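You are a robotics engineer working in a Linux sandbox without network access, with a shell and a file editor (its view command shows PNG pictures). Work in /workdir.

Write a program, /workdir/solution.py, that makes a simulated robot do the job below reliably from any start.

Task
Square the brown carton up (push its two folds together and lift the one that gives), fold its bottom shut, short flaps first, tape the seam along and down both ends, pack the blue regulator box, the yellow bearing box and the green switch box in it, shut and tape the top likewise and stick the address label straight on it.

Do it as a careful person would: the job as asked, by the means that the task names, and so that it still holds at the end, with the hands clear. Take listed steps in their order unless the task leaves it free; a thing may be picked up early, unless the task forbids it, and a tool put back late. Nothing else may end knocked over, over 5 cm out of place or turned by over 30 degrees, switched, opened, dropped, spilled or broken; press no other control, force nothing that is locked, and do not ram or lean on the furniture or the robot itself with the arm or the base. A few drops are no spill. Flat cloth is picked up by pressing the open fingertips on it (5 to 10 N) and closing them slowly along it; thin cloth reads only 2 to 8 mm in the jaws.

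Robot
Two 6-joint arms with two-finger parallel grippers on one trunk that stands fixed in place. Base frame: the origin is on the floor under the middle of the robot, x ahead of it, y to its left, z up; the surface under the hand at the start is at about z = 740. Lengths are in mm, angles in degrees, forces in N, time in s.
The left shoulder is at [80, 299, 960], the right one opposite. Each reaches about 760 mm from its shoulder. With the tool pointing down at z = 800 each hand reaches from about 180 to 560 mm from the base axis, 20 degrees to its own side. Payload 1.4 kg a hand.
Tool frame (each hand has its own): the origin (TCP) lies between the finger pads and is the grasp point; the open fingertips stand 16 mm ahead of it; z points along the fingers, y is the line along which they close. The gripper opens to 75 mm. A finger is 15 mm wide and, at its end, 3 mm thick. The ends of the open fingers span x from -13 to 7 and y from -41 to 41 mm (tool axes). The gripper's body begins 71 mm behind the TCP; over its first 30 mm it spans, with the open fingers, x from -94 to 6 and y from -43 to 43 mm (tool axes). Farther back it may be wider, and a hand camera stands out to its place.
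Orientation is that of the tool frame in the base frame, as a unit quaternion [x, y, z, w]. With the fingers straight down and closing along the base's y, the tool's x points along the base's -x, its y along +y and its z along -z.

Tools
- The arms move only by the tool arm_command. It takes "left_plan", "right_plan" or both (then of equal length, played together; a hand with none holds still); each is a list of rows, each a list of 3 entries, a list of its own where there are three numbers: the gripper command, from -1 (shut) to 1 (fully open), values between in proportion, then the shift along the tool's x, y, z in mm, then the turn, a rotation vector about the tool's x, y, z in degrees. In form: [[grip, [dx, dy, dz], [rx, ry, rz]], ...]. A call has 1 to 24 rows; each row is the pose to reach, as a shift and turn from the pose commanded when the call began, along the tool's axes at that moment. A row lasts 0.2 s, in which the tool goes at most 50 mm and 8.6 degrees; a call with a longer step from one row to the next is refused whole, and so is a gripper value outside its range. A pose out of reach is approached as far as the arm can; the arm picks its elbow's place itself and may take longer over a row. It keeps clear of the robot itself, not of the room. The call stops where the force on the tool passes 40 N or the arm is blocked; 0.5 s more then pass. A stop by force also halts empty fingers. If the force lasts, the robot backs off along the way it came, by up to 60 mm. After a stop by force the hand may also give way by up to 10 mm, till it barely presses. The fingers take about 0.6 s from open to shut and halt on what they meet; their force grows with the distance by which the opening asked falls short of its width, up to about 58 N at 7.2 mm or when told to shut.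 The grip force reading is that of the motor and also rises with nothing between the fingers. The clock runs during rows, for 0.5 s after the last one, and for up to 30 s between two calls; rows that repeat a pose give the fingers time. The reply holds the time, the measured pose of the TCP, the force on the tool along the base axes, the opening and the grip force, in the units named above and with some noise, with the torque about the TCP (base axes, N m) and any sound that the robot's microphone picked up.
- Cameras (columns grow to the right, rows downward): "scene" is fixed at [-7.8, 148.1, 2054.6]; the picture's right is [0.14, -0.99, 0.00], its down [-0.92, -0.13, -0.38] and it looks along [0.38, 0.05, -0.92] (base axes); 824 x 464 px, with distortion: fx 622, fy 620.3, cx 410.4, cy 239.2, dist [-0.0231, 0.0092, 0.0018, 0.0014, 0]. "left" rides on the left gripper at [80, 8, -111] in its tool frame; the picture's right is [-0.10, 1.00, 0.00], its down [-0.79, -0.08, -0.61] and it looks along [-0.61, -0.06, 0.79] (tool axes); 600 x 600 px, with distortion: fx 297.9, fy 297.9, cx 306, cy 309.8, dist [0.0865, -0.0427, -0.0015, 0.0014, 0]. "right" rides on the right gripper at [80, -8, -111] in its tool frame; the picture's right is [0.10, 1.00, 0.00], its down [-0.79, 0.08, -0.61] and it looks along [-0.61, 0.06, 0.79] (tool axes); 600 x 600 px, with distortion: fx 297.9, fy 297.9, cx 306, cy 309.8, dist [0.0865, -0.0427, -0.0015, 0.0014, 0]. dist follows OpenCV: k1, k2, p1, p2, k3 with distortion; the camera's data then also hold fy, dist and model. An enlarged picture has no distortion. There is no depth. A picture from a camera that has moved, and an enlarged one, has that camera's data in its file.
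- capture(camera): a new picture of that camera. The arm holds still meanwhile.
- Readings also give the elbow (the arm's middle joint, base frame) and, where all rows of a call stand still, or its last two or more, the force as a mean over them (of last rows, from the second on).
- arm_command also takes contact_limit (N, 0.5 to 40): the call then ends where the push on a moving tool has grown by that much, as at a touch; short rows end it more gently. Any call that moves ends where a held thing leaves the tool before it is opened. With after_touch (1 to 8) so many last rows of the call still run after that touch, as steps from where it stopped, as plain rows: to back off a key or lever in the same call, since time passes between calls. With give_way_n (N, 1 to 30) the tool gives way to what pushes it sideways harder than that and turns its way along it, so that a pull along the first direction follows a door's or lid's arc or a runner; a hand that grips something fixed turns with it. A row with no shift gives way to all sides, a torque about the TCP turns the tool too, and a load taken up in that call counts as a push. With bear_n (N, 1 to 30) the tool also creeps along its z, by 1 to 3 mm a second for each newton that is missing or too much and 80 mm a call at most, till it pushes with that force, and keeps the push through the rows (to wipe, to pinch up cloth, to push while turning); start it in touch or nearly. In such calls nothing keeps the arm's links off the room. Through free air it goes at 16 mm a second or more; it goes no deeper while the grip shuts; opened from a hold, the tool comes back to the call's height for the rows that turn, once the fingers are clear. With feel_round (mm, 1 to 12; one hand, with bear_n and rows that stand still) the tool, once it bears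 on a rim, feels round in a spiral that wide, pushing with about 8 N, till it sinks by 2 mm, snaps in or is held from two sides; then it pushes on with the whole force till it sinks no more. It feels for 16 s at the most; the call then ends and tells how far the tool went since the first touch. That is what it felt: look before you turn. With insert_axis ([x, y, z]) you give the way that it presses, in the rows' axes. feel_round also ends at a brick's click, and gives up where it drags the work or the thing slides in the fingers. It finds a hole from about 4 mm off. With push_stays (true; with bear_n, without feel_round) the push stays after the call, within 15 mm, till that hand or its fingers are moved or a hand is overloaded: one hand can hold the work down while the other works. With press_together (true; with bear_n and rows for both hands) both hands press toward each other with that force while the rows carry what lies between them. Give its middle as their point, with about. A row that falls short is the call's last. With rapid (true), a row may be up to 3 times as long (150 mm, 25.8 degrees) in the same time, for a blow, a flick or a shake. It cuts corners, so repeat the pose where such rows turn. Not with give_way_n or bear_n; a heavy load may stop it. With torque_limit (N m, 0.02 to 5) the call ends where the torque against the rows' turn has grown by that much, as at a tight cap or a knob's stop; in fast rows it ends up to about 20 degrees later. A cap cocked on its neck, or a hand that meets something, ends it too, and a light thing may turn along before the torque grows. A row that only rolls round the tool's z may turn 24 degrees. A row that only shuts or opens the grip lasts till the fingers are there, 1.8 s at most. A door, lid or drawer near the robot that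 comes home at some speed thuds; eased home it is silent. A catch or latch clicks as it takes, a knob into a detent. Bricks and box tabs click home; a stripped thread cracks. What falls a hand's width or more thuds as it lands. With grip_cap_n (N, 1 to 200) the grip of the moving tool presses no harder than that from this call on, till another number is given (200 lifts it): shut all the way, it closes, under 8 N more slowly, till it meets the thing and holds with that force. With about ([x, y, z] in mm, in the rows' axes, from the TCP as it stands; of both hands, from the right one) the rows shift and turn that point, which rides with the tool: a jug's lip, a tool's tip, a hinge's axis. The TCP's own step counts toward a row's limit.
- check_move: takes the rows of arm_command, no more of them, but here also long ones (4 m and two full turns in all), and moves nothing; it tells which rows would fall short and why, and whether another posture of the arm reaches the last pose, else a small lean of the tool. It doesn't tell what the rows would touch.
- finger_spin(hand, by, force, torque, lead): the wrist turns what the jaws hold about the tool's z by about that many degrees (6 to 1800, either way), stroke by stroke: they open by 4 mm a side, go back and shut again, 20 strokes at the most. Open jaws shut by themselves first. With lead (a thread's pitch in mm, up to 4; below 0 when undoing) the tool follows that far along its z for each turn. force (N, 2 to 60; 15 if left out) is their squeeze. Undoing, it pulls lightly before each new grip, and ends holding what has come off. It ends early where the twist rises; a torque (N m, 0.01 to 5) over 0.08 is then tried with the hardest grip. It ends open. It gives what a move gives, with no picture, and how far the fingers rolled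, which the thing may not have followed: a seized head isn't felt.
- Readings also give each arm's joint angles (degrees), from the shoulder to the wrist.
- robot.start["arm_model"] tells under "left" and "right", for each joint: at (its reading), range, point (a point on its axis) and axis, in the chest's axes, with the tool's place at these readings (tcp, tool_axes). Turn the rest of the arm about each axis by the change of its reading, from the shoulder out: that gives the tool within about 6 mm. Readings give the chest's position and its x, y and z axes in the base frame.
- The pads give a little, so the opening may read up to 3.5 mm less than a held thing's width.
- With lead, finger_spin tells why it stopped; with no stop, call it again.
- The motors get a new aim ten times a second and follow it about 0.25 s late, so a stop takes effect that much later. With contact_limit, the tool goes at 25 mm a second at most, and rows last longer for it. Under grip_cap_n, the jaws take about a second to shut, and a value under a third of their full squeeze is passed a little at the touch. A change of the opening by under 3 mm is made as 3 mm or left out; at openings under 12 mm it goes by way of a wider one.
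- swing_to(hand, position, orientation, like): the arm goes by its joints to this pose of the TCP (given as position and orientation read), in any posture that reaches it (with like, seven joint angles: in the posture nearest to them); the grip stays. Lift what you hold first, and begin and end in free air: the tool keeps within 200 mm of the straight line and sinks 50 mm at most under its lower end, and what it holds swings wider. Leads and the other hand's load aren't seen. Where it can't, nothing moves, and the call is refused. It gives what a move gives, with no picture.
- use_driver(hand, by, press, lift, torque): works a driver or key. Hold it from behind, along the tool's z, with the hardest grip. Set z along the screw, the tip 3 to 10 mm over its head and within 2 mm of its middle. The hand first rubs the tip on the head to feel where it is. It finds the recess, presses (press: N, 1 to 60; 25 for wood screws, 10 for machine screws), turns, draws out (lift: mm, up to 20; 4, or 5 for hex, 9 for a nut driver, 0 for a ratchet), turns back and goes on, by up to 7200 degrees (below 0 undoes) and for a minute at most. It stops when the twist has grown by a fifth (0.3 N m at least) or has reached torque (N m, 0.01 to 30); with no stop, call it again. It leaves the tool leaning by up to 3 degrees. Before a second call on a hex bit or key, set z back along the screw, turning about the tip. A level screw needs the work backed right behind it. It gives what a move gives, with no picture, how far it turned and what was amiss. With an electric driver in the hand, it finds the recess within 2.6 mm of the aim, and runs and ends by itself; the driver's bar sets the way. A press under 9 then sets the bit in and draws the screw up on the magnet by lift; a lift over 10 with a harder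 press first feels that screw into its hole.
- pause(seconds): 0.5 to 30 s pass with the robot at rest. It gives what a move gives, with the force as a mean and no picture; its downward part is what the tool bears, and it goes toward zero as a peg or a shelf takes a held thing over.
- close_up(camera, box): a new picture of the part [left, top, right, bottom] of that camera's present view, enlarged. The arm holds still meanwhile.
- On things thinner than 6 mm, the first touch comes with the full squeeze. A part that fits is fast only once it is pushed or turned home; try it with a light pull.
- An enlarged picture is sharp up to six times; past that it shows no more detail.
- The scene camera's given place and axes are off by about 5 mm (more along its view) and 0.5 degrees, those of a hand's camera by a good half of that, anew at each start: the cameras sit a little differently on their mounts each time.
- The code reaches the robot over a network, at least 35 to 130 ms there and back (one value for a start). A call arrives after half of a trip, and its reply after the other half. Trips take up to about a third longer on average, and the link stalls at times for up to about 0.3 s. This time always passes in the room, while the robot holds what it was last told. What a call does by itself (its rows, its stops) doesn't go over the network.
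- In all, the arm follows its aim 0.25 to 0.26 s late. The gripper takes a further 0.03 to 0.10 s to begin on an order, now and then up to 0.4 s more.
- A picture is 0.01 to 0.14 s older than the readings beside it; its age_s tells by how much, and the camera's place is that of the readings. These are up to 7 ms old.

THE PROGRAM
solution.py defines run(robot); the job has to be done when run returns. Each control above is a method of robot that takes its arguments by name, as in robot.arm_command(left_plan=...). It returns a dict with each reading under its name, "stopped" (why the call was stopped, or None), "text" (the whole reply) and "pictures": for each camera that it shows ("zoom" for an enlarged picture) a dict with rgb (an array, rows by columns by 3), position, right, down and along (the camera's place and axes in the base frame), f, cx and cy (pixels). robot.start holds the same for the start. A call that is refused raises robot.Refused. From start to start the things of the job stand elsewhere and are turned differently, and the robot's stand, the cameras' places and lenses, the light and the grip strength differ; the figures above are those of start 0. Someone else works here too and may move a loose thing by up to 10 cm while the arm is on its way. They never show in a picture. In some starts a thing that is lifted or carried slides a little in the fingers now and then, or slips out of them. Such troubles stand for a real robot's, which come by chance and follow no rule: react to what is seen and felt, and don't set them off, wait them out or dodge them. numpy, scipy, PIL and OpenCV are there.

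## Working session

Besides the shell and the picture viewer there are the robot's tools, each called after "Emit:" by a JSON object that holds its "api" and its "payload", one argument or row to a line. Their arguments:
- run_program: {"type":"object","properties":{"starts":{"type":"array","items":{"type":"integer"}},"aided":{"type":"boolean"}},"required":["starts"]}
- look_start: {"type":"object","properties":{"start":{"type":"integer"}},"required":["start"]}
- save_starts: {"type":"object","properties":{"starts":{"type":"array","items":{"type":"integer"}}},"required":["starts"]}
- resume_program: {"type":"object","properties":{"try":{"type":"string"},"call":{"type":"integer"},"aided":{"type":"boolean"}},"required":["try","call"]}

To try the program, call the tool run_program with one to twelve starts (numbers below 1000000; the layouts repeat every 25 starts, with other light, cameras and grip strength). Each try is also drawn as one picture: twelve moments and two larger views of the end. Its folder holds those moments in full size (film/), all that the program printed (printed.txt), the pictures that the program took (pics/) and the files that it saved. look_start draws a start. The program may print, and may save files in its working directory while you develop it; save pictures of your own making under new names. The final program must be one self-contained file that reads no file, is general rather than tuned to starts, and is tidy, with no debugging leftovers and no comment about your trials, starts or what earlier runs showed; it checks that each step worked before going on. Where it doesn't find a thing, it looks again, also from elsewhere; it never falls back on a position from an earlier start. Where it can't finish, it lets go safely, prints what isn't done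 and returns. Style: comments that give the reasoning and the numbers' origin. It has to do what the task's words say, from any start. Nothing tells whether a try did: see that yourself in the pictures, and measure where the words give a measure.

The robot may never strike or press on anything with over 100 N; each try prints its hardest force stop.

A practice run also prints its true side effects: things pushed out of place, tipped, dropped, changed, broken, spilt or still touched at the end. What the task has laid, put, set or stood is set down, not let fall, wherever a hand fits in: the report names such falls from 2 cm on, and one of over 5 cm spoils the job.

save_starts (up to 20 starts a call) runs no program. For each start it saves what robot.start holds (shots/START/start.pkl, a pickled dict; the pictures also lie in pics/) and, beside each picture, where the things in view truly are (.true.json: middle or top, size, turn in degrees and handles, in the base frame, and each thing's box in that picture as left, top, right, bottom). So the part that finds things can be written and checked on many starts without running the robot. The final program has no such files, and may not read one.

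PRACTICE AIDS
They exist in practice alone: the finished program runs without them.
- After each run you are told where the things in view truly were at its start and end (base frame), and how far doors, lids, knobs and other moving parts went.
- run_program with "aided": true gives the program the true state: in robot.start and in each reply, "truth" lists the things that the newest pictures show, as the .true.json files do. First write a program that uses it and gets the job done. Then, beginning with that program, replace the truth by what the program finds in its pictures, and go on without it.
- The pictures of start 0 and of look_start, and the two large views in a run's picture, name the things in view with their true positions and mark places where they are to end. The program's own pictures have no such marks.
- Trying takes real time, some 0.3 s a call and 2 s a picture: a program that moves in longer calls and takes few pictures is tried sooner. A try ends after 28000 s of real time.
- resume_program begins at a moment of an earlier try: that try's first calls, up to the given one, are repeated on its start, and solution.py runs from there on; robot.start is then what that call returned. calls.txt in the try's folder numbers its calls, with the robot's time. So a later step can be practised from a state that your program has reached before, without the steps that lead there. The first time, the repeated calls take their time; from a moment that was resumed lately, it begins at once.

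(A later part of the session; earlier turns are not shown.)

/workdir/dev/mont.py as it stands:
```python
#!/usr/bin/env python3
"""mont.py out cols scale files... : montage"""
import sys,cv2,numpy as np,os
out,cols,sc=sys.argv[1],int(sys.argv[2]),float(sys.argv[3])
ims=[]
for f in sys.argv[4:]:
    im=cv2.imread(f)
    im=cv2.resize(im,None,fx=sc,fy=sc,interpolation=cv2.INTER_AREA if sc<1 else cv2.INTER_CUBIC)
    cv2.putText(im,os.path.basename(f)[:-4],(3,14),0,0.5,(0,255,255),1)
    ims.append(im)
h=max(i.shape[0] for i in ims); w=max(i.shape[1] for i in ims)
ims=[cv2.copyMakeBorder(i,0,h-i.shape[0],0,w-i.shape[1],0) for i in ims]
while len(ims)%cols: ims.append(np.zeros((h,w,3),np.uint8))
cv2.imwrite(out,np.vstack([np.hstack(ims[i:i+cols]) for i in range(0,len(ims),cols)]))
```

View /workdir/tmp/m.png

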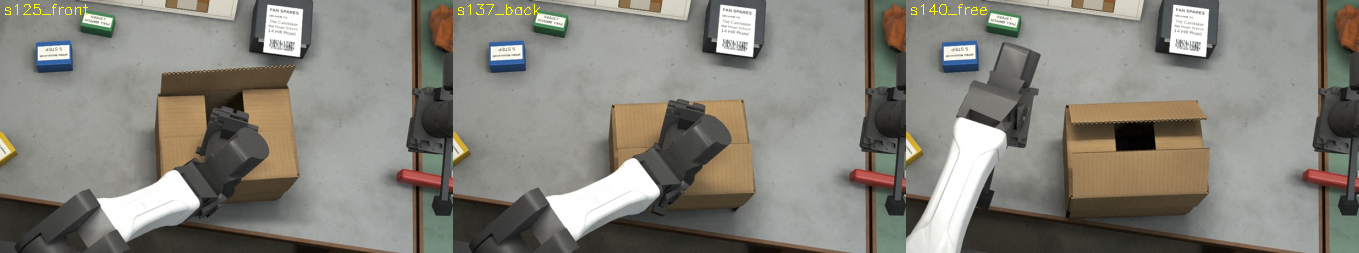

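```bash
cd /workdir; ls runs | tail -5; wc -l dev/*.py
```

```text
034_start0
035_start0
036_start0
037_start0
038_start0
    2 dev/head.py
   65 dev/kin.py
  131 dev/lab.py
   14 dev/mont.py
   21 dev/overview.py
  201 dev/steps.py
   53 dev/t_cal.py
   31 dev/t_cal2.py
    9 dev/t_g.py
   15 dev/t_kin.py
    9 dev/t_pinch.py
   12 dev/t_stiff.py
   20 dev/t_tape_kin.py
   16 dev/t_turn.py
   13 dev/topview.py
  612 total
```

```bash
cd /workdir; cat dev/kin.py; cat dev/lab.py
```

```text
import numpy as np
from scipy.spatial.transform import Rotation as Rot
def unit(v):
    v=np.asarray(v,float); return v/np.linalg.norm(v)
def rot(axis,deg): return Rot.from_rotvec(unit(axis)*np.radians(deg)).as_matrix()
def rv(R): return np.degrees(Rot.from_matrix(R).as_rotvec())
def pose(p=(0,0,0),R=None):
    T=np.eye(4); T[:3,3]=p
    if R is not None: T[:3,:3]=R
    return T
def inv(T):
    return pose(-T[:3,:3].T@T[:3,3],T[:3,:3].T)
def at(T,p): return np.asarray(p,float)@T[:3,:3].T+T[:3,3]
def frame(z,x=None,y=None):
    z=unit(z)
    if x is None: x=np.cross(y,z)
    x=unit(np.asarray(x,float)-np.dot(x,z)*z)
    return np.column_stack([x,np.cross(z,x),z])
X,Y,Z=np.eye(3)
DOWN=frame(-Z,-X)
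def blend(A,B,t):
    return pose(A[:3,3]*(1-t)+B[:3,3]*t, Rot.from_rotvec(np.radians(rv(B[:3,:3]@A[:3,:3].T))*t).as_matrix()@A[:3,:3])
L1,L2,OFF,L3,TZ,TX=264.0,252.2,13.76,74.0,166.0,44.3
LO=np.array([-148,-88,2,-88,2,-118.]); HI=np.array([173,118,175,88,178,118.])
def base(side): return np.array([60.,300 if side=='left' else -300,960])
def fk(side,q,pts=False):
    """q: six joint readings"""
    s=-1 if side=='left' else 1
    Rz=rot(Z,s*q[0]); u=Rz[:,0]
    d=lambda a: u*np.sin(np.radians(a))+Z*np.cos(np.radians(a))
    S=base(side)+20*u; E=S+L1*d(q[1]); P=E+L2*d(q[1]+q[2]-OFF); a=q[1]+q[2]+q[3]; W=P+L3*d(a)
    R=Rz@rot(Y,a)@rot(X,-s*-1*(q[4]-90))@rot(Z,s*q[5])
    T=pose(W+R@[TX,0,TZ],R)
    return (T,S,E,P,W) if pts else T
def ik(side,T):
    s=-1 if side=='left' else 1
    R=T[:3,:3]; W=T[:3,3]-R@[TX,0,TZ]-base(side)
    az=np.degrees(np.arctan2(W[1],W[0])); Rz=rot(Z,az); Rl=Rz.T@R; z=Rl[:,2]
    a=np.degrees(np.arctan2(z[0],z[2])); a=(a+30)%360-30
    b=-np.degrees(np.arcsin(np.clip(z[1],-1,1)))
    M=(rot(Y,a)@rot(X,b)).T@Rl; c=np.degrees(np.arctan2(M[1,0],M[0,0]))
    r=np.hypot(W[0],W[1])-20-L3*np.sin(np.radians(a)); h=W[2]-L3*np.cos(np.radians(a))
    D=np.hypot(r,h); ce=(D*D-L1*L1-L2*L2)/(2*L1*L2)
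    if abs(ce)>1: return None
    e=np.arccos(ce); q2=np.degrees(np.arctan2(r,h)-np.arctan2(L2*np.sin(e),L1+L2*np.cos(e))); q4=np.degrees(e)+OFF
    return np.array([s*az,q2,q4,a-q2-q4,90+s*b,s*c])
def margin(side,T):
    q=ik(side,T)
    if q is None: return -99.
    return float(min((q-LO).min(),(HI-q).min(),q[2]-OFF-10))
def jac(side,q):
    """6x6, per radian; rows: TCP velocity (m), angular velocity"""
    T=fk(side,q); J=np.zeros((6,6))
    for i in range(6):
        d=np.zeros(6); d[i]=.01; U=fk(side,q+d)
        J[:3,i]=(U[:3,3]-T[:3,3])/1000/np.radians(.01); J[3:,i]=rv(U[:3,:3]@T[:3,:3].T)/.01
    return J
STIFF=np.array([80,80,80,10,10,10.])
def loaded(side,T,*loads):
    """command that brings the tool to T under the outer loads (point, force)"""
    q=ik(side,T)
    if q is None: return T
    w=np.zeros(6)
    for p,f in loads: w+=np.r_[f,np.cross((np.asarray(p)-T[:3,3])/1000,f)]
    return fk(side,q-np.degrees(jac(side,q).T@w/STIFF))
"""dev harness for experiments"""
import pickle,os,copy,glob,cv2,re
from kin import *
np.set_printoptions(precision=1,suppress=True,linewidth=160)
SIDES=('left','right')
def project(cam,P):
    d=np.asarray(P,float)-cam['position']; z=d@cam['along']; x=d@cam['right']/z; y=d@cam['down']/z
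    if 'dist' in cam:
        k1,k2,p1,p2,k3=cam['dist']; r2=x*x+y*y; k=1+r2*(k1+r2*(k2+r2*k3))
        x,y=x*k+2*p1*x*y+p2*(r2+2*x*x),y*k+p1*(r2+2*y*y)+2*p2*x*y
    return np.stack([cam['f']*x+cam['cx'],cam.get('fy',cam['f'])*y+cam['cy']],-1)
def ray(cam,uv):
    uv=np.asarray(uv,float); K=np.array([[cam['f'],0,cam['cx']],[0,cam.get('fy',cam['f']),cam['cy']],[0,0,1.]])
    n=cv2.undistortPoints(uv.reshape(-1,1,2),K,np.asarray(cam.get('dist',np.zeros(5)),float)).reshape(uv.shape)
    return n[...,:1]*cam['right']+n[...,1:]*cam['down']+cam['along']
def on_plane(cam,uv,z):
    d=ray(cam,uv); return cam['position']+d*((z-cam['position'][2])/d[...,2:])
class Lab:
    def __init__(s,robot,resume=False):
        s.robot=robot; s.r=robot.start; s.n=0; s.v={}; s.log=open('log.txt','w',buffering=1); s.states={}; s.hist=[]
        if 'arm_model' in robot.start and robot.start['t']==0:
            s.cmd={k:s.read(k) for k in SIDES}; s.grip={k:1. for k in SIDES}
            s.scene={k:v for k,v in robot.start['pictures']['scene'].items() if k!='rgb'}; s.T={}
        else:
            key=(robot.start['t'],)
            for f in sorted(glob.glob('/workdir/runs/*/states.pkl'),reverse=True):
                st=pickle.load(open(f,'rb'))
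                c=[v for v in st.values() if abs(v['t']-key[0])<.06 and all(np.linalg.norm(np.array(v['pos'][k])-robot.start[k+'_position'])<1 for k in SIDES)]
                if c: break
            c=c[-1]; s.cmd,s.grip,s.scene,s.T,s.v,s.n=c['cmd'],c['grip'],c['scene'],c['T'],c['v'],c['n']
            s.p('resumed from',f,s.n)
        s.note(robot.start)
    def p(s,*a): print(*a,file=s.log)
    def note(s,r):
        for t in r.get('truth') or []: s.T[t['name'].replace('brown carton ','')]=t
    def read(s,k): return pose(s.r[k+'_position'],Rot.from_quat(s.r[k+'_orientation']).as_matrix())
    def force(s,k): return np.array(s.r.get(k+'_mean force',s.r[k+'_ft_force']))
    def q(s,k): return np.delete(s.r[k+'_joint angles'],2)
    def call(s,name,**kw):
        r=getattr(s.robot,name)(**kw); s.n+=1; s.note(r)
        if 'left_position' in r: s.r=r
        s.hist.append((s.n,name,kw,{k:v for k,v in r.items() if k!='pictures'},copy.deepcopy(s.cmd)))
        return r
    def mark(s,name=''):
        s.call('pause',seconds=.5)
        s.states[s.n]=copy.deepcopy(dict(t=s.r['t'],pos={k:s.r[k+'_position'] for k in SIDES},cmd=s.cmd,grip=s.grip,scene=s.scene,T=s.T,v=s.v,n=s.n))
        pickle.dump(s.states,open('states.pkl','wb')); pickle.dump(s.hist,open('hist.pkl','wb')); s.p('MARK',name,'call',s.n,'t',s.r['t'])
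    def rows(s,paths,grips=None,**kw):
        """paths: side -> list of poses (one per row)"""
        n=max(len(p) for p in paths.values()); grips=grips or {}
        for i0 in range(0,n,24):
            i1=min(n,i0+24); plan={}; start=copy.deepcopy(s.cmd); seg={}
            for k,P in paths.items():
                P=list(P)+[P[-1]]*(n-len(P)); seg[k]=P[i0:i1]; g=grips.get(k,s.grip[k]); g=list(np.broadcast_to(g,(n,)))[i0:i1]
                D=[inv(s.cmd[k])@T for T in seg[k]]
                plan[k+'_plan']=[[float(gi),[round(float(v),2) for v in d[:3,3]],[round(float(v),3) for v in rv(d[:3,:3])]] for gi,d in zip(g,D)]
                s.grip[k]=g[-1]
            r=s.call('arm_command',**plan,**kw)
            extra=[l for l in r['text'].split('\n') if not re.match(r'(left|right)_|t:|chest|stops so far|(left|right) joints allow',l)]
            if extra: s.p('   !!',s.n,' / '.join(extra)[:400])
            loose=r['stopped'] or any('out of reach' in l for l in extra) or 'bear_n' in kw or 'give_way_n' in kw
            for k in paths:
                s.cmd[k]=seg[k][-1]
                if loose:
                    P=[start[k]]+seg[k]; M=s.read(k)
                    if max(np.abs(p-P[0]).max() for p in P)<1e-6 and 'bear_n' not in kw: continue
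                    c=[blend(a,b,t) for a,b in zip(P,P[1:]) for t in np.linspace(0,1,11)]
                    e=[np.linalg.norm(T[:3,3]-M[:3,3])+3*np.linalg.norm(rv(T[:3,:3]@M[:3,:3].T)) for T in c]
                    s.cmd[k]=c[int(np.argmin(e))] if min(e)<20 and 'bear_n' not in kw else M
            if loose and (r['stopped'] or 'out of reach' in r['text']): return r['stopped'] or 'reach'
    def go(s,left=None,right=None,v=150,w=35,gl=None,gr=None,hold=0,**kw):
        """left/right: pose or list of poses, passed together"""
        way={k:([P] if isinstance(P,np.ndarray) else list(P)) for k,P in (('left',left),('right',right)) if P is not None}
        m=max(len(p) for p in way.values()); paths={k:[] for k in way}; cur=dict(s.cmd)
        for j in range(m):
            nxt={k:P[min(j,len(P)-1)] for k,P in way.items()}
            n=int(np.ceil(max(max(np.linalg.norm(nxt[k][:3,3]-cur[k][:3,3])/(v*.2),np.linalg.norm(rv(nxt[k][:3,:3]@cur[k][:3,:3].T))/(w*.2),1e-3) for k in way)))
            for k in way: paths[k]+=[blend(cur[k],nxt[k],(i+1)/n) for i in range(n)]
            cur.update(nxt)
        for k in way:
            paths[k]+=[paths[k][-1]]*hold
            mg=[margin(k,T) for T in paths[k]]
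            if min(mg)<0: i=int(np.argmin(mg)); s.p('   margin',k,round(min(mg)),paths[k][i][:3,3],ik(k,paths[k][i]))
        return s.rows(paths,{k:g for k,g in (('left',gl),('right',gr)) if g is not None},**kw)
    def jgo(s,left=None,right=None,w=35,**kw):
        """joint-space way"""
        way={k:P for k,P in (('left',left),('right',right)) if P is not None}
        a={k:ik(k,s.cmd[k]) for k in way}; b={k:ik(k,way[k]) for k in way}
        n=max(int(np.abs(a[k]-b[k]).max()/5)+1 for k in way)
        return s.go(**{k:[fk(k,a[k]+(b[k]-a[k])*(i+1)/n) for i in range(n-1)]+[way[k]] for k in way},v=220,w=40,**kw)
    def fingers(s,gl=None,gr=None,n=4,**kw):
        return s.rows({k:[s.cmd[k]]*n for k,g in (('left',gl),('right',gr)) if g is not None},{k:g for k,g in (('left',gl),('right',gr)) if g is not None},**kw)
    def shift(s,k,d,R=None):
        return pose(s.cmd[k][:3,3]+d,s.cmd[k][:3,:3] if R is None else R@s.cmd[k][:3,:3])
    def show(s,tag='',sides=SIDES):
        s.p(f'{s.n} {tag}:',' | '.join(f"{k[0]} p{s.read(k)[:3,3]} e{s.read(k)[:3,3]-s.cmd[k][:3,3]} r{rv(s.read(k)[:3,:3]@s.cmd[k][:3,:3].T)} F{s.force(k)} o{s.r[k+'_opening']}" for k in sides))
    def carton(s,tag=''):
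        ins=s.T.get('inside',{}); cur={t['name'].replace('brown carton ','') for t in s.r.get('truth',[])}
        s.p('     carton',tag,ins.get('top'),ins.get('yaw'),' '.join(f"{''.join(w[0] for w in k.split())}={t['now']:.0f}{'' if k in cur else '?'}" for k,t in sorted(s.T.items(),key=lambda kt:kt[0].split()[::-1]) if 'now' in t))
    def snap(s,name,camera='scene',centre=None,size=500,box=None):
        if centre is not None:
            cam=s.scene; c=project(cam,centre); h=size/2*cam['f']/((np.array(centre)-cam['position'])@cam['along'])
            box=[c[0]-h*824/464,c[1]-h,c[0]+h*824/464,c[1]+h]; box=[int(np.clip(b,0,m)) for b,m in zip(box,(824,464,824,464))]
        r=s.call('close_up',camera=camera,box=box) if box else s.call('capture',camera=camera)
        p=list(r['pictures'].values())[0]; cv2.imwrite(f's{s.n:03d}_{name}.png',p['rgb'][...,::-1])
        pickle.dump(dict(cam={k:v for k,v in p.items() if k!='rgb'},r={k:v for k,v in s.r.items() if k!='pictures'},truth=r.get('truth')),open(f's{s.n:03d}_{name}.pkl','wb'))
        return p
def tip(p,R,d=(-3,0,16)):
    return pose(np.asarray(p,float)-R@d,R)
ROLLER=np.array([141.5,-50.5,0])
def gunpose(p,t,lam):
    l=np.radians(lam); gx=-(np.sin(l)*t+np.cos(l)*Z); R=frame(np.cross(Z,t),gx)
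    return pose(p-R@ROLLER,R)
def grasp(flip,x=-60,z=0,al=0): return pose((x,-17,z),rot(Y,-al)@frame(-Z,X if flip else -X))
def settle(s,side,T,n=2,**kw):
    s.go(**{side:T},**kw)
    for i in range(n):
        M=s.read(side); s.go(**{side:pose(s.cmd[side][:3,3]+T[:3,3]-M[:3,3],T[:3,:3]@M[:3,:3].T@s.cmd[side][:3,:3])})
def camT(side):
    s=1 if side=='left' else -1
    al=unit([-.61,-.06*s,.79]); return pose([80,8*s,-111],frame(al,[-.10*s,1,0]))
def look(side,eye,target,zmin=775,pref=None):
    """tool pose with the camera at eye looking at target; best margin, TCP above zmin"""
    best=None
    for roll in range(0,360,10):
        R=frame(np.array(target,float)-eye,np.cross(np.array(target,float)-eye,Z)+1e-6*X)@rot(Z,roll)
        T=pose(eye,R)@inv(camT(side)); m=min(margin(side,T),15)
        if at(T,[[0,41,16],[0,-41,16],[-94,0,-68]])[:,2].min()<zmin: continue
        m-=abs((roll-(180 if pref is None else pref)+180)%360-180)*.02
        if best is None or m>best[0]: best=(m,T,roll)
    return best[1]
```

```bash
cd /workdir; cat dev/steps.py; cat solution.py; cat dev/last.sh
```

```text
from lab import *
TZ0=740.; FWD=rot(Y,-20)@DOWN
def sind(a): return np.sin(np.radians(a))
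def cosd(a): return np.cos(np.radians(a))
def press(side,T,f,d=(-3,0,16)): return loaded(side,T,(at(T,d),-np.asarray(f,float)))
def held(G,H,*loads): return loaded('right',G@H,(at(G,(20,0,0)),-4.7*Z),*loads)
def park_gun(s):
    g=s.T['red tape gun']; G=pose(g['centre'],rot(Z,g['yaw'])); s.v['gun0']=G; H=grasp(0,-58,-3); up=pose((0,0,60))
    s.go(right=up@G@H,gr=0.2); settle(s,'right',G@H,1); s.fingers(gr=-1)
    G2=pose((430,-470,769),rot(Z,-90))
    s.go(right=[held(pose((0,0,30))@G,H),held(pose((0,0,30))@G2,H),held(G2,H),G2@H],v=120); s.fingers(gr=0.2); s.go(right=up@up@G2@H)
    s.v['park']=G2
def flat_pose(s):
    t=s.T['inside']; R=rot(Z,t['yaw']+90); return pose(np.r_[t['top'][:2],TZ0]+R@[45,0,0],R)
def drag(s,F,F2):
    pts={'left':(0,35,11),'right':(0,-170,14)}; Rs={'left':rot(X,-15)@DOWN,'right':rot(X,15)@DOWN}
    def P(F,dz,f): return {k:press(k,tip(at(F,pts[k])+dz*Z,F[:3,:3]@Rs[k]),-f*Z) for k in SIDES}
    s.go(**P(F,70,0),gl=-1,gr=-1); s.go(**P(F,0,5),v=70); s.show('on')
    s.go(**P(F2,0,5),v=60,w=15); s.show('dragged'); s.go(**P(F2,70,0))
def vpose(F,th,de,g=15):
    """right hand astride the right fold at wall angle th, pointing de below level"""
    r=np.array([-120-170*cosd(th),2+170*sind(th)+(8 if th<10 else 0)*(1-th/10)]); n=np.array([sind(de),cosd(de)]); m=np.array([-sind(th),-cosd(th)]); t=3
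    A=[[0,1],m if th>de else -n]; b=[r[1]+t-g*n[1],(t+m@r+g*m@n) if th>de else (t-n@r-g)]
    c=np.linalg.solve(A,b); return F@tip((0,c[0],c[1]),rot(X,90-de)@FWD)
def peek(s,tag,sides=('right',)):
    s.show(tag,sides); s.call('capture',camera='scene'); s.carton()
def square(s,F):
    Rf=F[:3,:3]
    L=lambda a=45,dy=0,dz=0: F@tip((0,127+dy,dz),rot(X,-a)@DOWN)
    Lp=lambda P,a=45: press('left',L(a),Rf@(-.7*P*Y-6*Z))
    R=lambda dy,dz,a=8: F@tip((0,-290+dy,dz+2),rot(X,a)@FWD)
    s.go(left=[L(dz=70),L(dz=18)],right=[R(-22,70),R(-22,18)],gr=-1,gl=-1); s.go(left=L(dz=-16),right=R(-22,-6),v=30)
    s.go(right=[R(-22,-2),R(12,-2)],v=30)
    def lifted(h,P):
        d=unit([0,410,-h]); return dict(right=press('right',R(410*(1-d[1])+2,h),Rf@(P*d),d=(-3,0,10)),left=Lp(P))
    s.go(**lifted(40,5),v=40); s.go(**lifted(80,6),v=40)
    for P in (10,13,16,20):
        s.go(**lifted(80,P),v=30); peek(s,f'P{P}')
        if s.T['left wall']['now']>10: break
    def arc(th,P):
        c=np.array([0,170*(1-cosd(th)),170*sind(th)]); d=unit([0,410-c[1],-c[2]])
        return press('right',R(c[1]+2,c[2]-np.interp(th,[30,80],[0,14]),np.interp(th,[30,80],[8,-8])),Rf@(P*d),d=(-3,0,10))
    for ths in ([40,55],[70,85],[95,105]):
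        s.go(right=[arc(t,5) for t in ths],left=Lp(4,50),v=50); peek(s,f'{ths[-1]}')
    s.go(right=[arc(t,0) for t in (90,75,60,45,35)]+[R(-5,150)],v=80); peek(s,'rest')
    s.mark('opened')
def overfold(s,F,th0):
    Rf=F[:3,:3]
    def force(th): return np.interp(th,[0,30,60,90,130],[4,4,5,3,0])*Y-np.interp(th,[0,30,60,90,120,150],[0,1,3,6,4,3])*Z
    def V(th,f=1): return press('right',vpose(F,th,np.interp(th,[90,150],[64,77]),30),f*Rf@force(th))
    s.go(right=pose((0,-20,35))@V(th0,0),gr=0.6); s.go(right=[pose((0,-15,0))@V(th0,0),V(th0,0),V(th0+5,1)],v=50)
    s.go(right=[V(t) for t in np.linspace(th0+10,95,5)],v=50); peek(s,'V95')
    L=lambda a=45,dy=0,dz=0: F@tip((0,127+dy,dz),rot(X,-a)@DOWN)
    s.go(left=[L(50,25,10),L(30,130,130)])
    return V
def sq_hand(side,beta,psi):
    sg=1 if side=='right' else -1
    return rot(Y,psi)@frame([0,sg*sind(beta),-cosd(beta)],[0,sg*cosd(beta),sind(beta)])
def squeeze(K,psi,gap,f,beta=55,dz=0):
    out={}
    for k,sg in (('left',-1),('right',1)):
        T=pose((0,0,dz))@K@tip((0,-sg*(123.5+gap),0),sq_hand(k,beta,psi),(7,0,16))
        out[k]=press(k,T,K[:3,1]*sg*f,(7,0,16))
    return out
def both(L): return {k:[d[k] for d in L] for k in SIDES}
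def pinch(K,a,r=60,side='left'):
    d=K[:3,:3]@rot(Y,a)@-X
    return pose(at(K,(-51,0,86.5))+r*d,frame(-d,(1 if side=='left' else -1)*K[:3,1]))
def body(s,tag="",full=False):
    c={t['name'].replace('brown carton ',''):t for t in s.r.get('truth',[])}
    s.p('     body',tag,*[f"{k[:7]}{c[k]['centre']}{c[k].get('tilt','')}/{c[k].get('yaw','')}" for k in (("brown carton","back wall","left wall","right wall") if full else ("brown carton",)) if k in c],' '.join(f"{''.join(w[0] for w in k.split())}={t['now']:.0f}" for k,t in sorted(c.items(),key=lambda kt:kt[0].split()[::-1]) if 'now' in t))
def rolled(E,yaw,t,h=136):
    R=rot(Z,yaw)@rot(Y,t); return pose(np.asarray(E,float)-R@[h,0,-88],R)
def short_pose(S,side,a,r=62,beta=None,flat=-1):
    sg=1 if side=='right' else -1
    if beta is None: beta=np.interp(a,[0,90,135],[50,35,25])
    p=np.array([0,-sg*(121.5-r*sind(a)+3*cosd(a)),-4+r*cosd(a)+3*sind(a)])
    return S@tip(p,frame([0,sg*sind(beta),-cosd(beta)],flat*np.array([0,sg*cosd(beta),sind(beta)])),(-13*flat*-1*np.interp(a,[30,70],[1,0])+7*np.interp(a,[30,70],[0,1]),0,16))
def short_pose(S,side,a,r=62):
    sg=1 if side=='right' else -1
    beta=np.interp(a,[0,90,135],[50,35,25]); pit=np.interp(a,[0,90],[-25,-5]) if side=='right' else 0
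    p=np.array([0,-sg*(121.5-r*sind(a)+2*cosd(a)),-4+r*cosd(a)+2*sind(a)])
    return S@tip(p,rot(Y,pit)@frame([0,sg*sind(beta),-cosd(beta)],-np.array([0,sg*cosd(beta),sind(beta)])),(np.interp(a,[10,60],[-13,7]),0,16))
def eye(s,tag='',sides=SIDES):
    s.show(tag,sides); s.call('capture',camera='scene'); body(s)
def stand(s,K,c,yaw,off=35):
    y0=np.degrees(np.arctan2(K[1,0],K[0,0])); E0=at(K,(136,0,-88)); E1=np.r_[c,740]-88*rot(Z,yaw)@X; O=pose((off,0,0))
    R=pinch(K,25)[:3,:3]; T0=pose(at(K,(-136,0,86.5))+R@[0,0,15]+[0,0,8],R)@O
    s.go(left=[pose((330,200,1030),rot(Y,-30)@DOWN),pose((-35,0,15))@T0],gl=1); s.go(left=T0,v=60)
    s.go(left=pinch(rolled(E0,y0,5),20)@O,gl=-1,v=50,hold=3); s.show('shut',('left',))
    s.go(left=[pinch(rolled(E0+(E1-E0)*u+dz*Z,y0+(yaw-y0)*u*u,t),a)@O for u,dz,t,a in ((.1,0,20,18),(.35,5,35,15),(.6,12,45,10),(1,12,50,8))],v=80)
    s.go(left=[pinch(rolled(E1-dz*Z,yaw,t),a)@O for dz,t,a in ((5,50,8),(5,62,-2))],v=40); eye(s,'62',('left',))
    def caged(t,g):
        Kt=rolled(E1,yaw,t); R=pinch(rolled(E1,yaw,60),0)[:3,:3]
        return pose(at(Kt,(-136,0,86.5))+R@[off,0,25]+g*rot(Z,yaw)@rot(Y,60)@-Z,R)
    s.go(left=caged(63,0),gl=0,hold=2); s.go(left=[caged(t,15) for t in (70,80,90)],v=50); eye(s,'90',('left',))
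    s.go(left=caged(90,0),gl=1,hold=2); s.go(left=[s.cmd['left']@pose((0,0,-55)),pose((340,260,1030),rot(Y,-30)@DOWN)])
def standing(s):
    """frame of the top plane from the truth"""
    s.call('capture',camera='scene'); t=s.T['inside']; body(s)
    return pose(np.r_[t['top'][:2],t['top'][2]+6],rot(Z,t['yaw']+90))
def edge_pose(side,c,n,a,f=0,up=0,yaw=0,L=85):
    """c: crease centre, n: inward; closed finger's outer face on the flap's edge"""
    beta=min(80,160-a); e=lambda r: c+r*(sind(a)*n+cosd(a)*Z); u=-sind(beta+15)*n+cosd(beta+15)*Z
    w=np.interp(a,[45,85],[0,1]); p=(1-w)*(e(L)-22*u)+w*e(70)+(3+up)*Z
    z=sind(beta)*n-cosd(beta)*Z; x=np.cross(n,Z); x=x if x[0]<0 else -x
    return press(side,tip(p,rot(Z,yaw)@frame(z,x)),-f*Z)
def walls(s):
    s.call('capture',camera='scene'); body(s); T=s.T; out={}
    for k in SIDES:
        t=T[k+' bottom flap']; n=np.cross(t['axis'],Z); n[2]=0; out[k]=(np.array(t['pivot']),unit(n))
    for k in ('front','back'):
        t=T[k+' bottom flap']; n=np.cross(t['axis'],Z); n[2]=0; out[k]=(np.array(t['pivot']),unit(n))
    return out
def flat_hand(n,beta,yaw=0):
    return rot(Z,yaw)@frame(sind(beta)*n-cosd(beta)*Z,-cosd(beta)*n-sind(beta)*Z)
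def short_path(side,c,n,a,f=0,up=0,face=False,yaw=0,L=85):
    e=lambda r: c+r*(sind(a)*n+cosd(a)*Z)+(up+1.5)*Z
    if face:
        R=flat_hand(n,np.interp(a,[90,140],[55,32]),yaw); p=e(62); F=f*(cosd(a)*n-sind(a)*Z)*.5-f*.5*Z
    else:
        R=flat_hand(n,np.interp(a,[0,40,90],[78,78,65]),yaw); p=e(L)+np.interp(a,[0,90],[20,14])*R[:,2]; F=-f*Z
    return press(side,tip(p,R,(7,0,16)),F)
def fold_short(s,W,peak=140):
    sp=lambda a,f=0,up=0,face=False:{k:short_path(k,*W[k],a,f,up,face,yaw=(20 if k=='left' else -20)*(0 if face else np.interp(a,[30,90],[1,.3]))) for k in SIDES}
    s.jgo(**sp(0,0,40),gl=-1,gr=-1); s.go(**both([sp(0,0,-5),sp(0,4,0)]),v=30)
    s.go(**both([sp(a,4) for a in range(10,91,10)]),v=50); eye(s,'90')
    s.go(**both([sp(88,1,0,True)]+[sp(a,6,0,True) for a in np.linspace(90,peak,6)]),v=40); eye(s,'peak')
    s.call('pause',seconds=7); eye(s,'held')
    s.go(**both([sp(a,0,5,True) for a in np.linspace(peak,70,5)]+[sp(0,0,40)]),v=100); eye(s,'rest')
def near_path(side,c,n,a,f=0,up=0,yaw=0): return short_path(side,c,n,a,f,up,False,yaw,83)
def far_path(side,c,n,a,f=0,up=0,yaw=0):
    R=flat_hand(-n,np.interp(a,[0,60],[55,45]),yaw); p=c+83*(sind(a)*n+cosd(a)*Z)+(up+1.5)*Z+np.interp(a,[0,90],[22,10])*R[:,2]
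    return press(side,tip(p,R,(7,0,16)),-f*Z)
def ramp_pose(side,c,n,a,f=0,up=0,beta=None,pit=0,r=64,fh=0):
    """closed finger, sloping back toward the flap; tip on the flap's outer face"""
    if beta is None: beta=np.interp(a,[0,90,140],[0,32,25])
    R=flat_hand(n,beta); m=np.cross(n,Z); m=m if m[1]*0+m[0]>0 else -m
    R=rot(np.cross(Z,m),-pit)@R
    d=sind(a)*n+cosd(a)*Z; out=-cosd(a)*n+sind(a)*Z
    lean=max(0,40-beta-a); p=c+r*d+(1.5+(85-r)*np.tan(np.radians(lean)))*out+up*Z
    return press(side,tip(p,R,(np.interp(a+beta,[80,100],[-13,7]),0,16)),-f*Z+fh*n)
def fold_short(s,W,peak=140,a0=0):
    def sp(a,f=0,up=0): return {k:ramp_pose(k,*W[k],a,f,up,pit=np.interp(a,[0,90,140],[28,15,10]),fh=f*np.interp(a,[0,45,90,135],[0,.3,0,-.3])) for k in SIDES}
    s.jgo(**sp(a0,0,45),gl=-1,gr=-1); s.go(**both([sp(a0,0,0),sp(a0,3,0)]),v=30); eye(s,'on')
    for aa in ((15,30,45),(60,75,90),(105,120,130,peak)):
        if aa[-1]>a0: s.go(**both([sp(a,np.interp(a,[0,45,90,135],[3,6,8,9])) for a in aa if a>a0]),v=40); eye(s,f'{aa[-1]}')
    for i in range(3): s.call('pause',seconds=3); eye(s,'held')
    s.snap('held',centre=s.v['S'][:3,3],size=450)
    s.go(**both([sp(a,0,3) for a in np.linspace(peak,70,5)]+[sp(45,0,40)]),v=100); eye(s,'rest'); s.call('pause',seconds=5); eye(s,'rest')
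def face_pose(side,c,n,a,f=0,up=0,r=72,pit=None,beta=None,rad=0):
    if beta is None: beta=np.interp(a,[0,90,140],[45,38,30])
    if pit is None: pit=np.interp(a,[0,90,140],[25,15,10]) if side=='right' else 0
    R=flat_hand(n,beta); m=np.cross(n,Z); m=m if m[0]>0 else -m
    R=rot(np.cross(Z,m),-pit)@R
    d=sind(a)*n+cosd(a)*Z; out=-cosd(a)*n+sind(a)*Z
    return press(side,tip(c+r*d+1.5*out+up*Z,R,(np.interp(a+beta,[70,110],[-13,7]),0,16)),-f*out-rad*d)
def polar(s,k,c,n):
    p=at(s.read(k),(-3,0,16))-c; return np.array([np.hypot(p@n,p[2]),np.degrees(np.arctan2(p@n,p[2])),p@np.cross(n,Z)])
def fold_short(s,W,peak=150):
    def sp(a,f=0,up=0): return {k:face_pose(k,*W[k],a,f,up,rad=f*np.interp(a,[30,70],[.25,0])) for k in SIDES}
    s.jgo(**sp(-20),gl=-1,gr=-1)
    for aa in ((-5,15,30,45),(60,75,90),(105,120),(135,),(peak,)):
        s.go(**both([sp(a,max(0,np.interp(a,[0,45,90,135],[1,5,8,10]))) for a in aa]),v=40); eye(s,f'{aa[-1]}'); s.p('      ',*[polar(s,k,*W[k]) for k in SIDES])
        if abs(s.T['left wall']['now']-90)>20: return
    s.snap('held',centre=s.v['S'][:3,3],size=450)
    for T in (3,10,30):
        s.call('pause',seconds=T); eye(s,f'held {T}')
        s.go(**both([sp(a,0,3) for a in np.linspace(peak,60,5)]),v=100); eye(s,'rest'); s.call('pause',seconds=3); eye(s,'rest')
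        if T<30: s.go(**both([sp(a,np.interp(a,[70,135],[0,10])) for a in np.linspace(70,peak,5)]),v=60)
    s.go(**sp(45,0,40))
def sweep(side,c,n,a,f=1,up=0,yaw=0,L=85,k=.40,N=4):
    d=sind(a)*n+cosd(a)*Z; out=-cosd(a)*n+sind(a)*Z
    R=flat_hand(n,np.interp(a,[0,45,90,112,135],[78,72,60,50,36]),yaw); e=c+L*d+up*Z+1.5*out*min(1,a/45)
    return press(side,tip(e+np.interp(a,[0,90],[20,14])*R[:,2],R,(7,0,16)),f*(-k*np.radians(a)/.085*out-N*max(0,cosd(a))*d),(7,0,0))
def fold_short(s,W,peak=150):
    def sp(a,f=1,up=0): return {k:sweep(k,*W[k],a,f,up,(20 if k=='left' else -20)*np.interp(a,[30,90],[1,.3])) for k in SIDES}
    s.jgo(**sp(0,0,40),gl=-1,gr=-1); s.go(**both([sp(0,0,-5),sp(0)]),v=30)
    for aa in ((10,20,30,45),(60,75,90),(105,120),(135,),(peak,)):
        s.go(**both([sp(a) for a in aa]),v=50); eye(s,f'{aa[-1]}'); s.p('      ',*[polar(s,k,*W[k]) for k in SIDES])
        if abs(s.T['left wall']['now']-90)>20: return
    s.snap('held',centre=s.v['S'][:3,3],size=450)
    for T in (3,10,30):
        s.call('pause',seconds=T); eye(s,f'held {T}')
        s.go(**both([sp(a,0,3) for a in np.linspace(peak,60,5)]),v=100); eye(s,'rest'); s.call('pause',seconds=3); eye(s,'rest')
        if T<30: s.go(**both([sp(a,np.interp(a,[70,135],[0,1])) for a in np.linspace(70,peak,5)]),v=60)
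    s.go(**sp(45,0,40))
def hook(side,c,n,a,f=1,up=0,yaw=0,L=85,k=.55,N=4):
    d=sind(a)*n+cosd(a)*Z; out=-cosd(a)*n+sind(a)*Z
    R=flat_hand(-n,np.interp(a,[0,60],[55,45]),yaw); e=c+L*d+up*Z+1.5*out*min(1,a/45)
    return press(side,tip(e+np.interp(a,[0,90],[22,10])*R[:,2],R,(7,0,16)),f*(-k*np.radians(a)/.085*out-N*max(0,cosd(a))*d),(7,0,0))
def crease(a,k): return k*np.radians(min(a,11+.36*(a-11)))/.085
def edge_force(n,a,k):
    """vertical up to 90 deg, then square to the flap"""
    a=max(a,1)
    return -crease(a,k)/sind(a)*Z if a<=90 else crease(a,k)*(cosd(a)*n-sind(a)*Z)
def sweep(side,c,n,a,f=1,up=0,yaw=0,k=.72,back=False):
    e=c+85*(sind(a)*n+cosd(a)*Z)+up*Z+1.5*(-cosd(a)*n+sind(a)*Z)*min(1,a/45)
    R=flat_hand(-n,np.interp(a,[0,40,90],[68,62,52]),yaw) if back else flat_hand(n,np.interp(a,[0,45,90,112,135,150],[78,72,60,50,34,22]),yaw)
    s0=np.interp(a,[0,90],[20,14])
    return press(side,tip(e+s0*R[:,2],R,(7,0,16)),f*edge_force(n,a,k),(7,0,16-s0))
import sys; sys.path.insert(0,'/workdir/dev')
from steps import *
def run(robot):
    s=Lab(robot); S=s.v['S']; k='left'
    s.go(right=[s.shift('right',(0,-60,40)),pose((400,-260,1000),FWD)],left=s.shift('left',(0,60,40)))
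    for name,back in (('front',False),('back',True)):
        W=walls(s)
        N=lambda a,f=1,up=0: sweep(k,*W[name],a,f,up,-20,1.15,back)
        s.go(left=[N(0,0,45),N(0,0,15)]); s.go(left=[N(0,0,-5),N(0)],v=40); eye(s,'on',(k,))
        for aa in ((5,10,15,20),(30,40),(50,60,70,80,90)):
            s.go(left=[N(a) for a in aa],v=50); eye(s,f'{aa[-1]}',(k,))
        s.snap(name,centre=S[:3,3],size=450)
        s.go(left=[N(a,0,10) for a in (80,60,40)]+[N(30,0,50)])
    s.go(left=pose((330,260,1020),FWD)); s.snap('free',centre=S[:3,3],size=450); body(s)
    s.mark('long')
#!/bin/bash
# last.sh [cols scale]: log and montage of the newest run
rm -f /workdir/tmp/m.png; d=$(ls -d /workdir/runs/* | tail -1); echo $d; cat $d/log.txt | sed "s# .bf=-\?0?\?##g; s# .tf=-\?0?\?##g" | cut -c1-300; tail -5 $d/printed.txt
ls $d/s[0-9]*.png >/dev/null 2>&1 && /workdir/dev/mont.py /workdir/tmp/m.png ${1:-3} ${2:-0.6} $d/s[0-9]*.png
```

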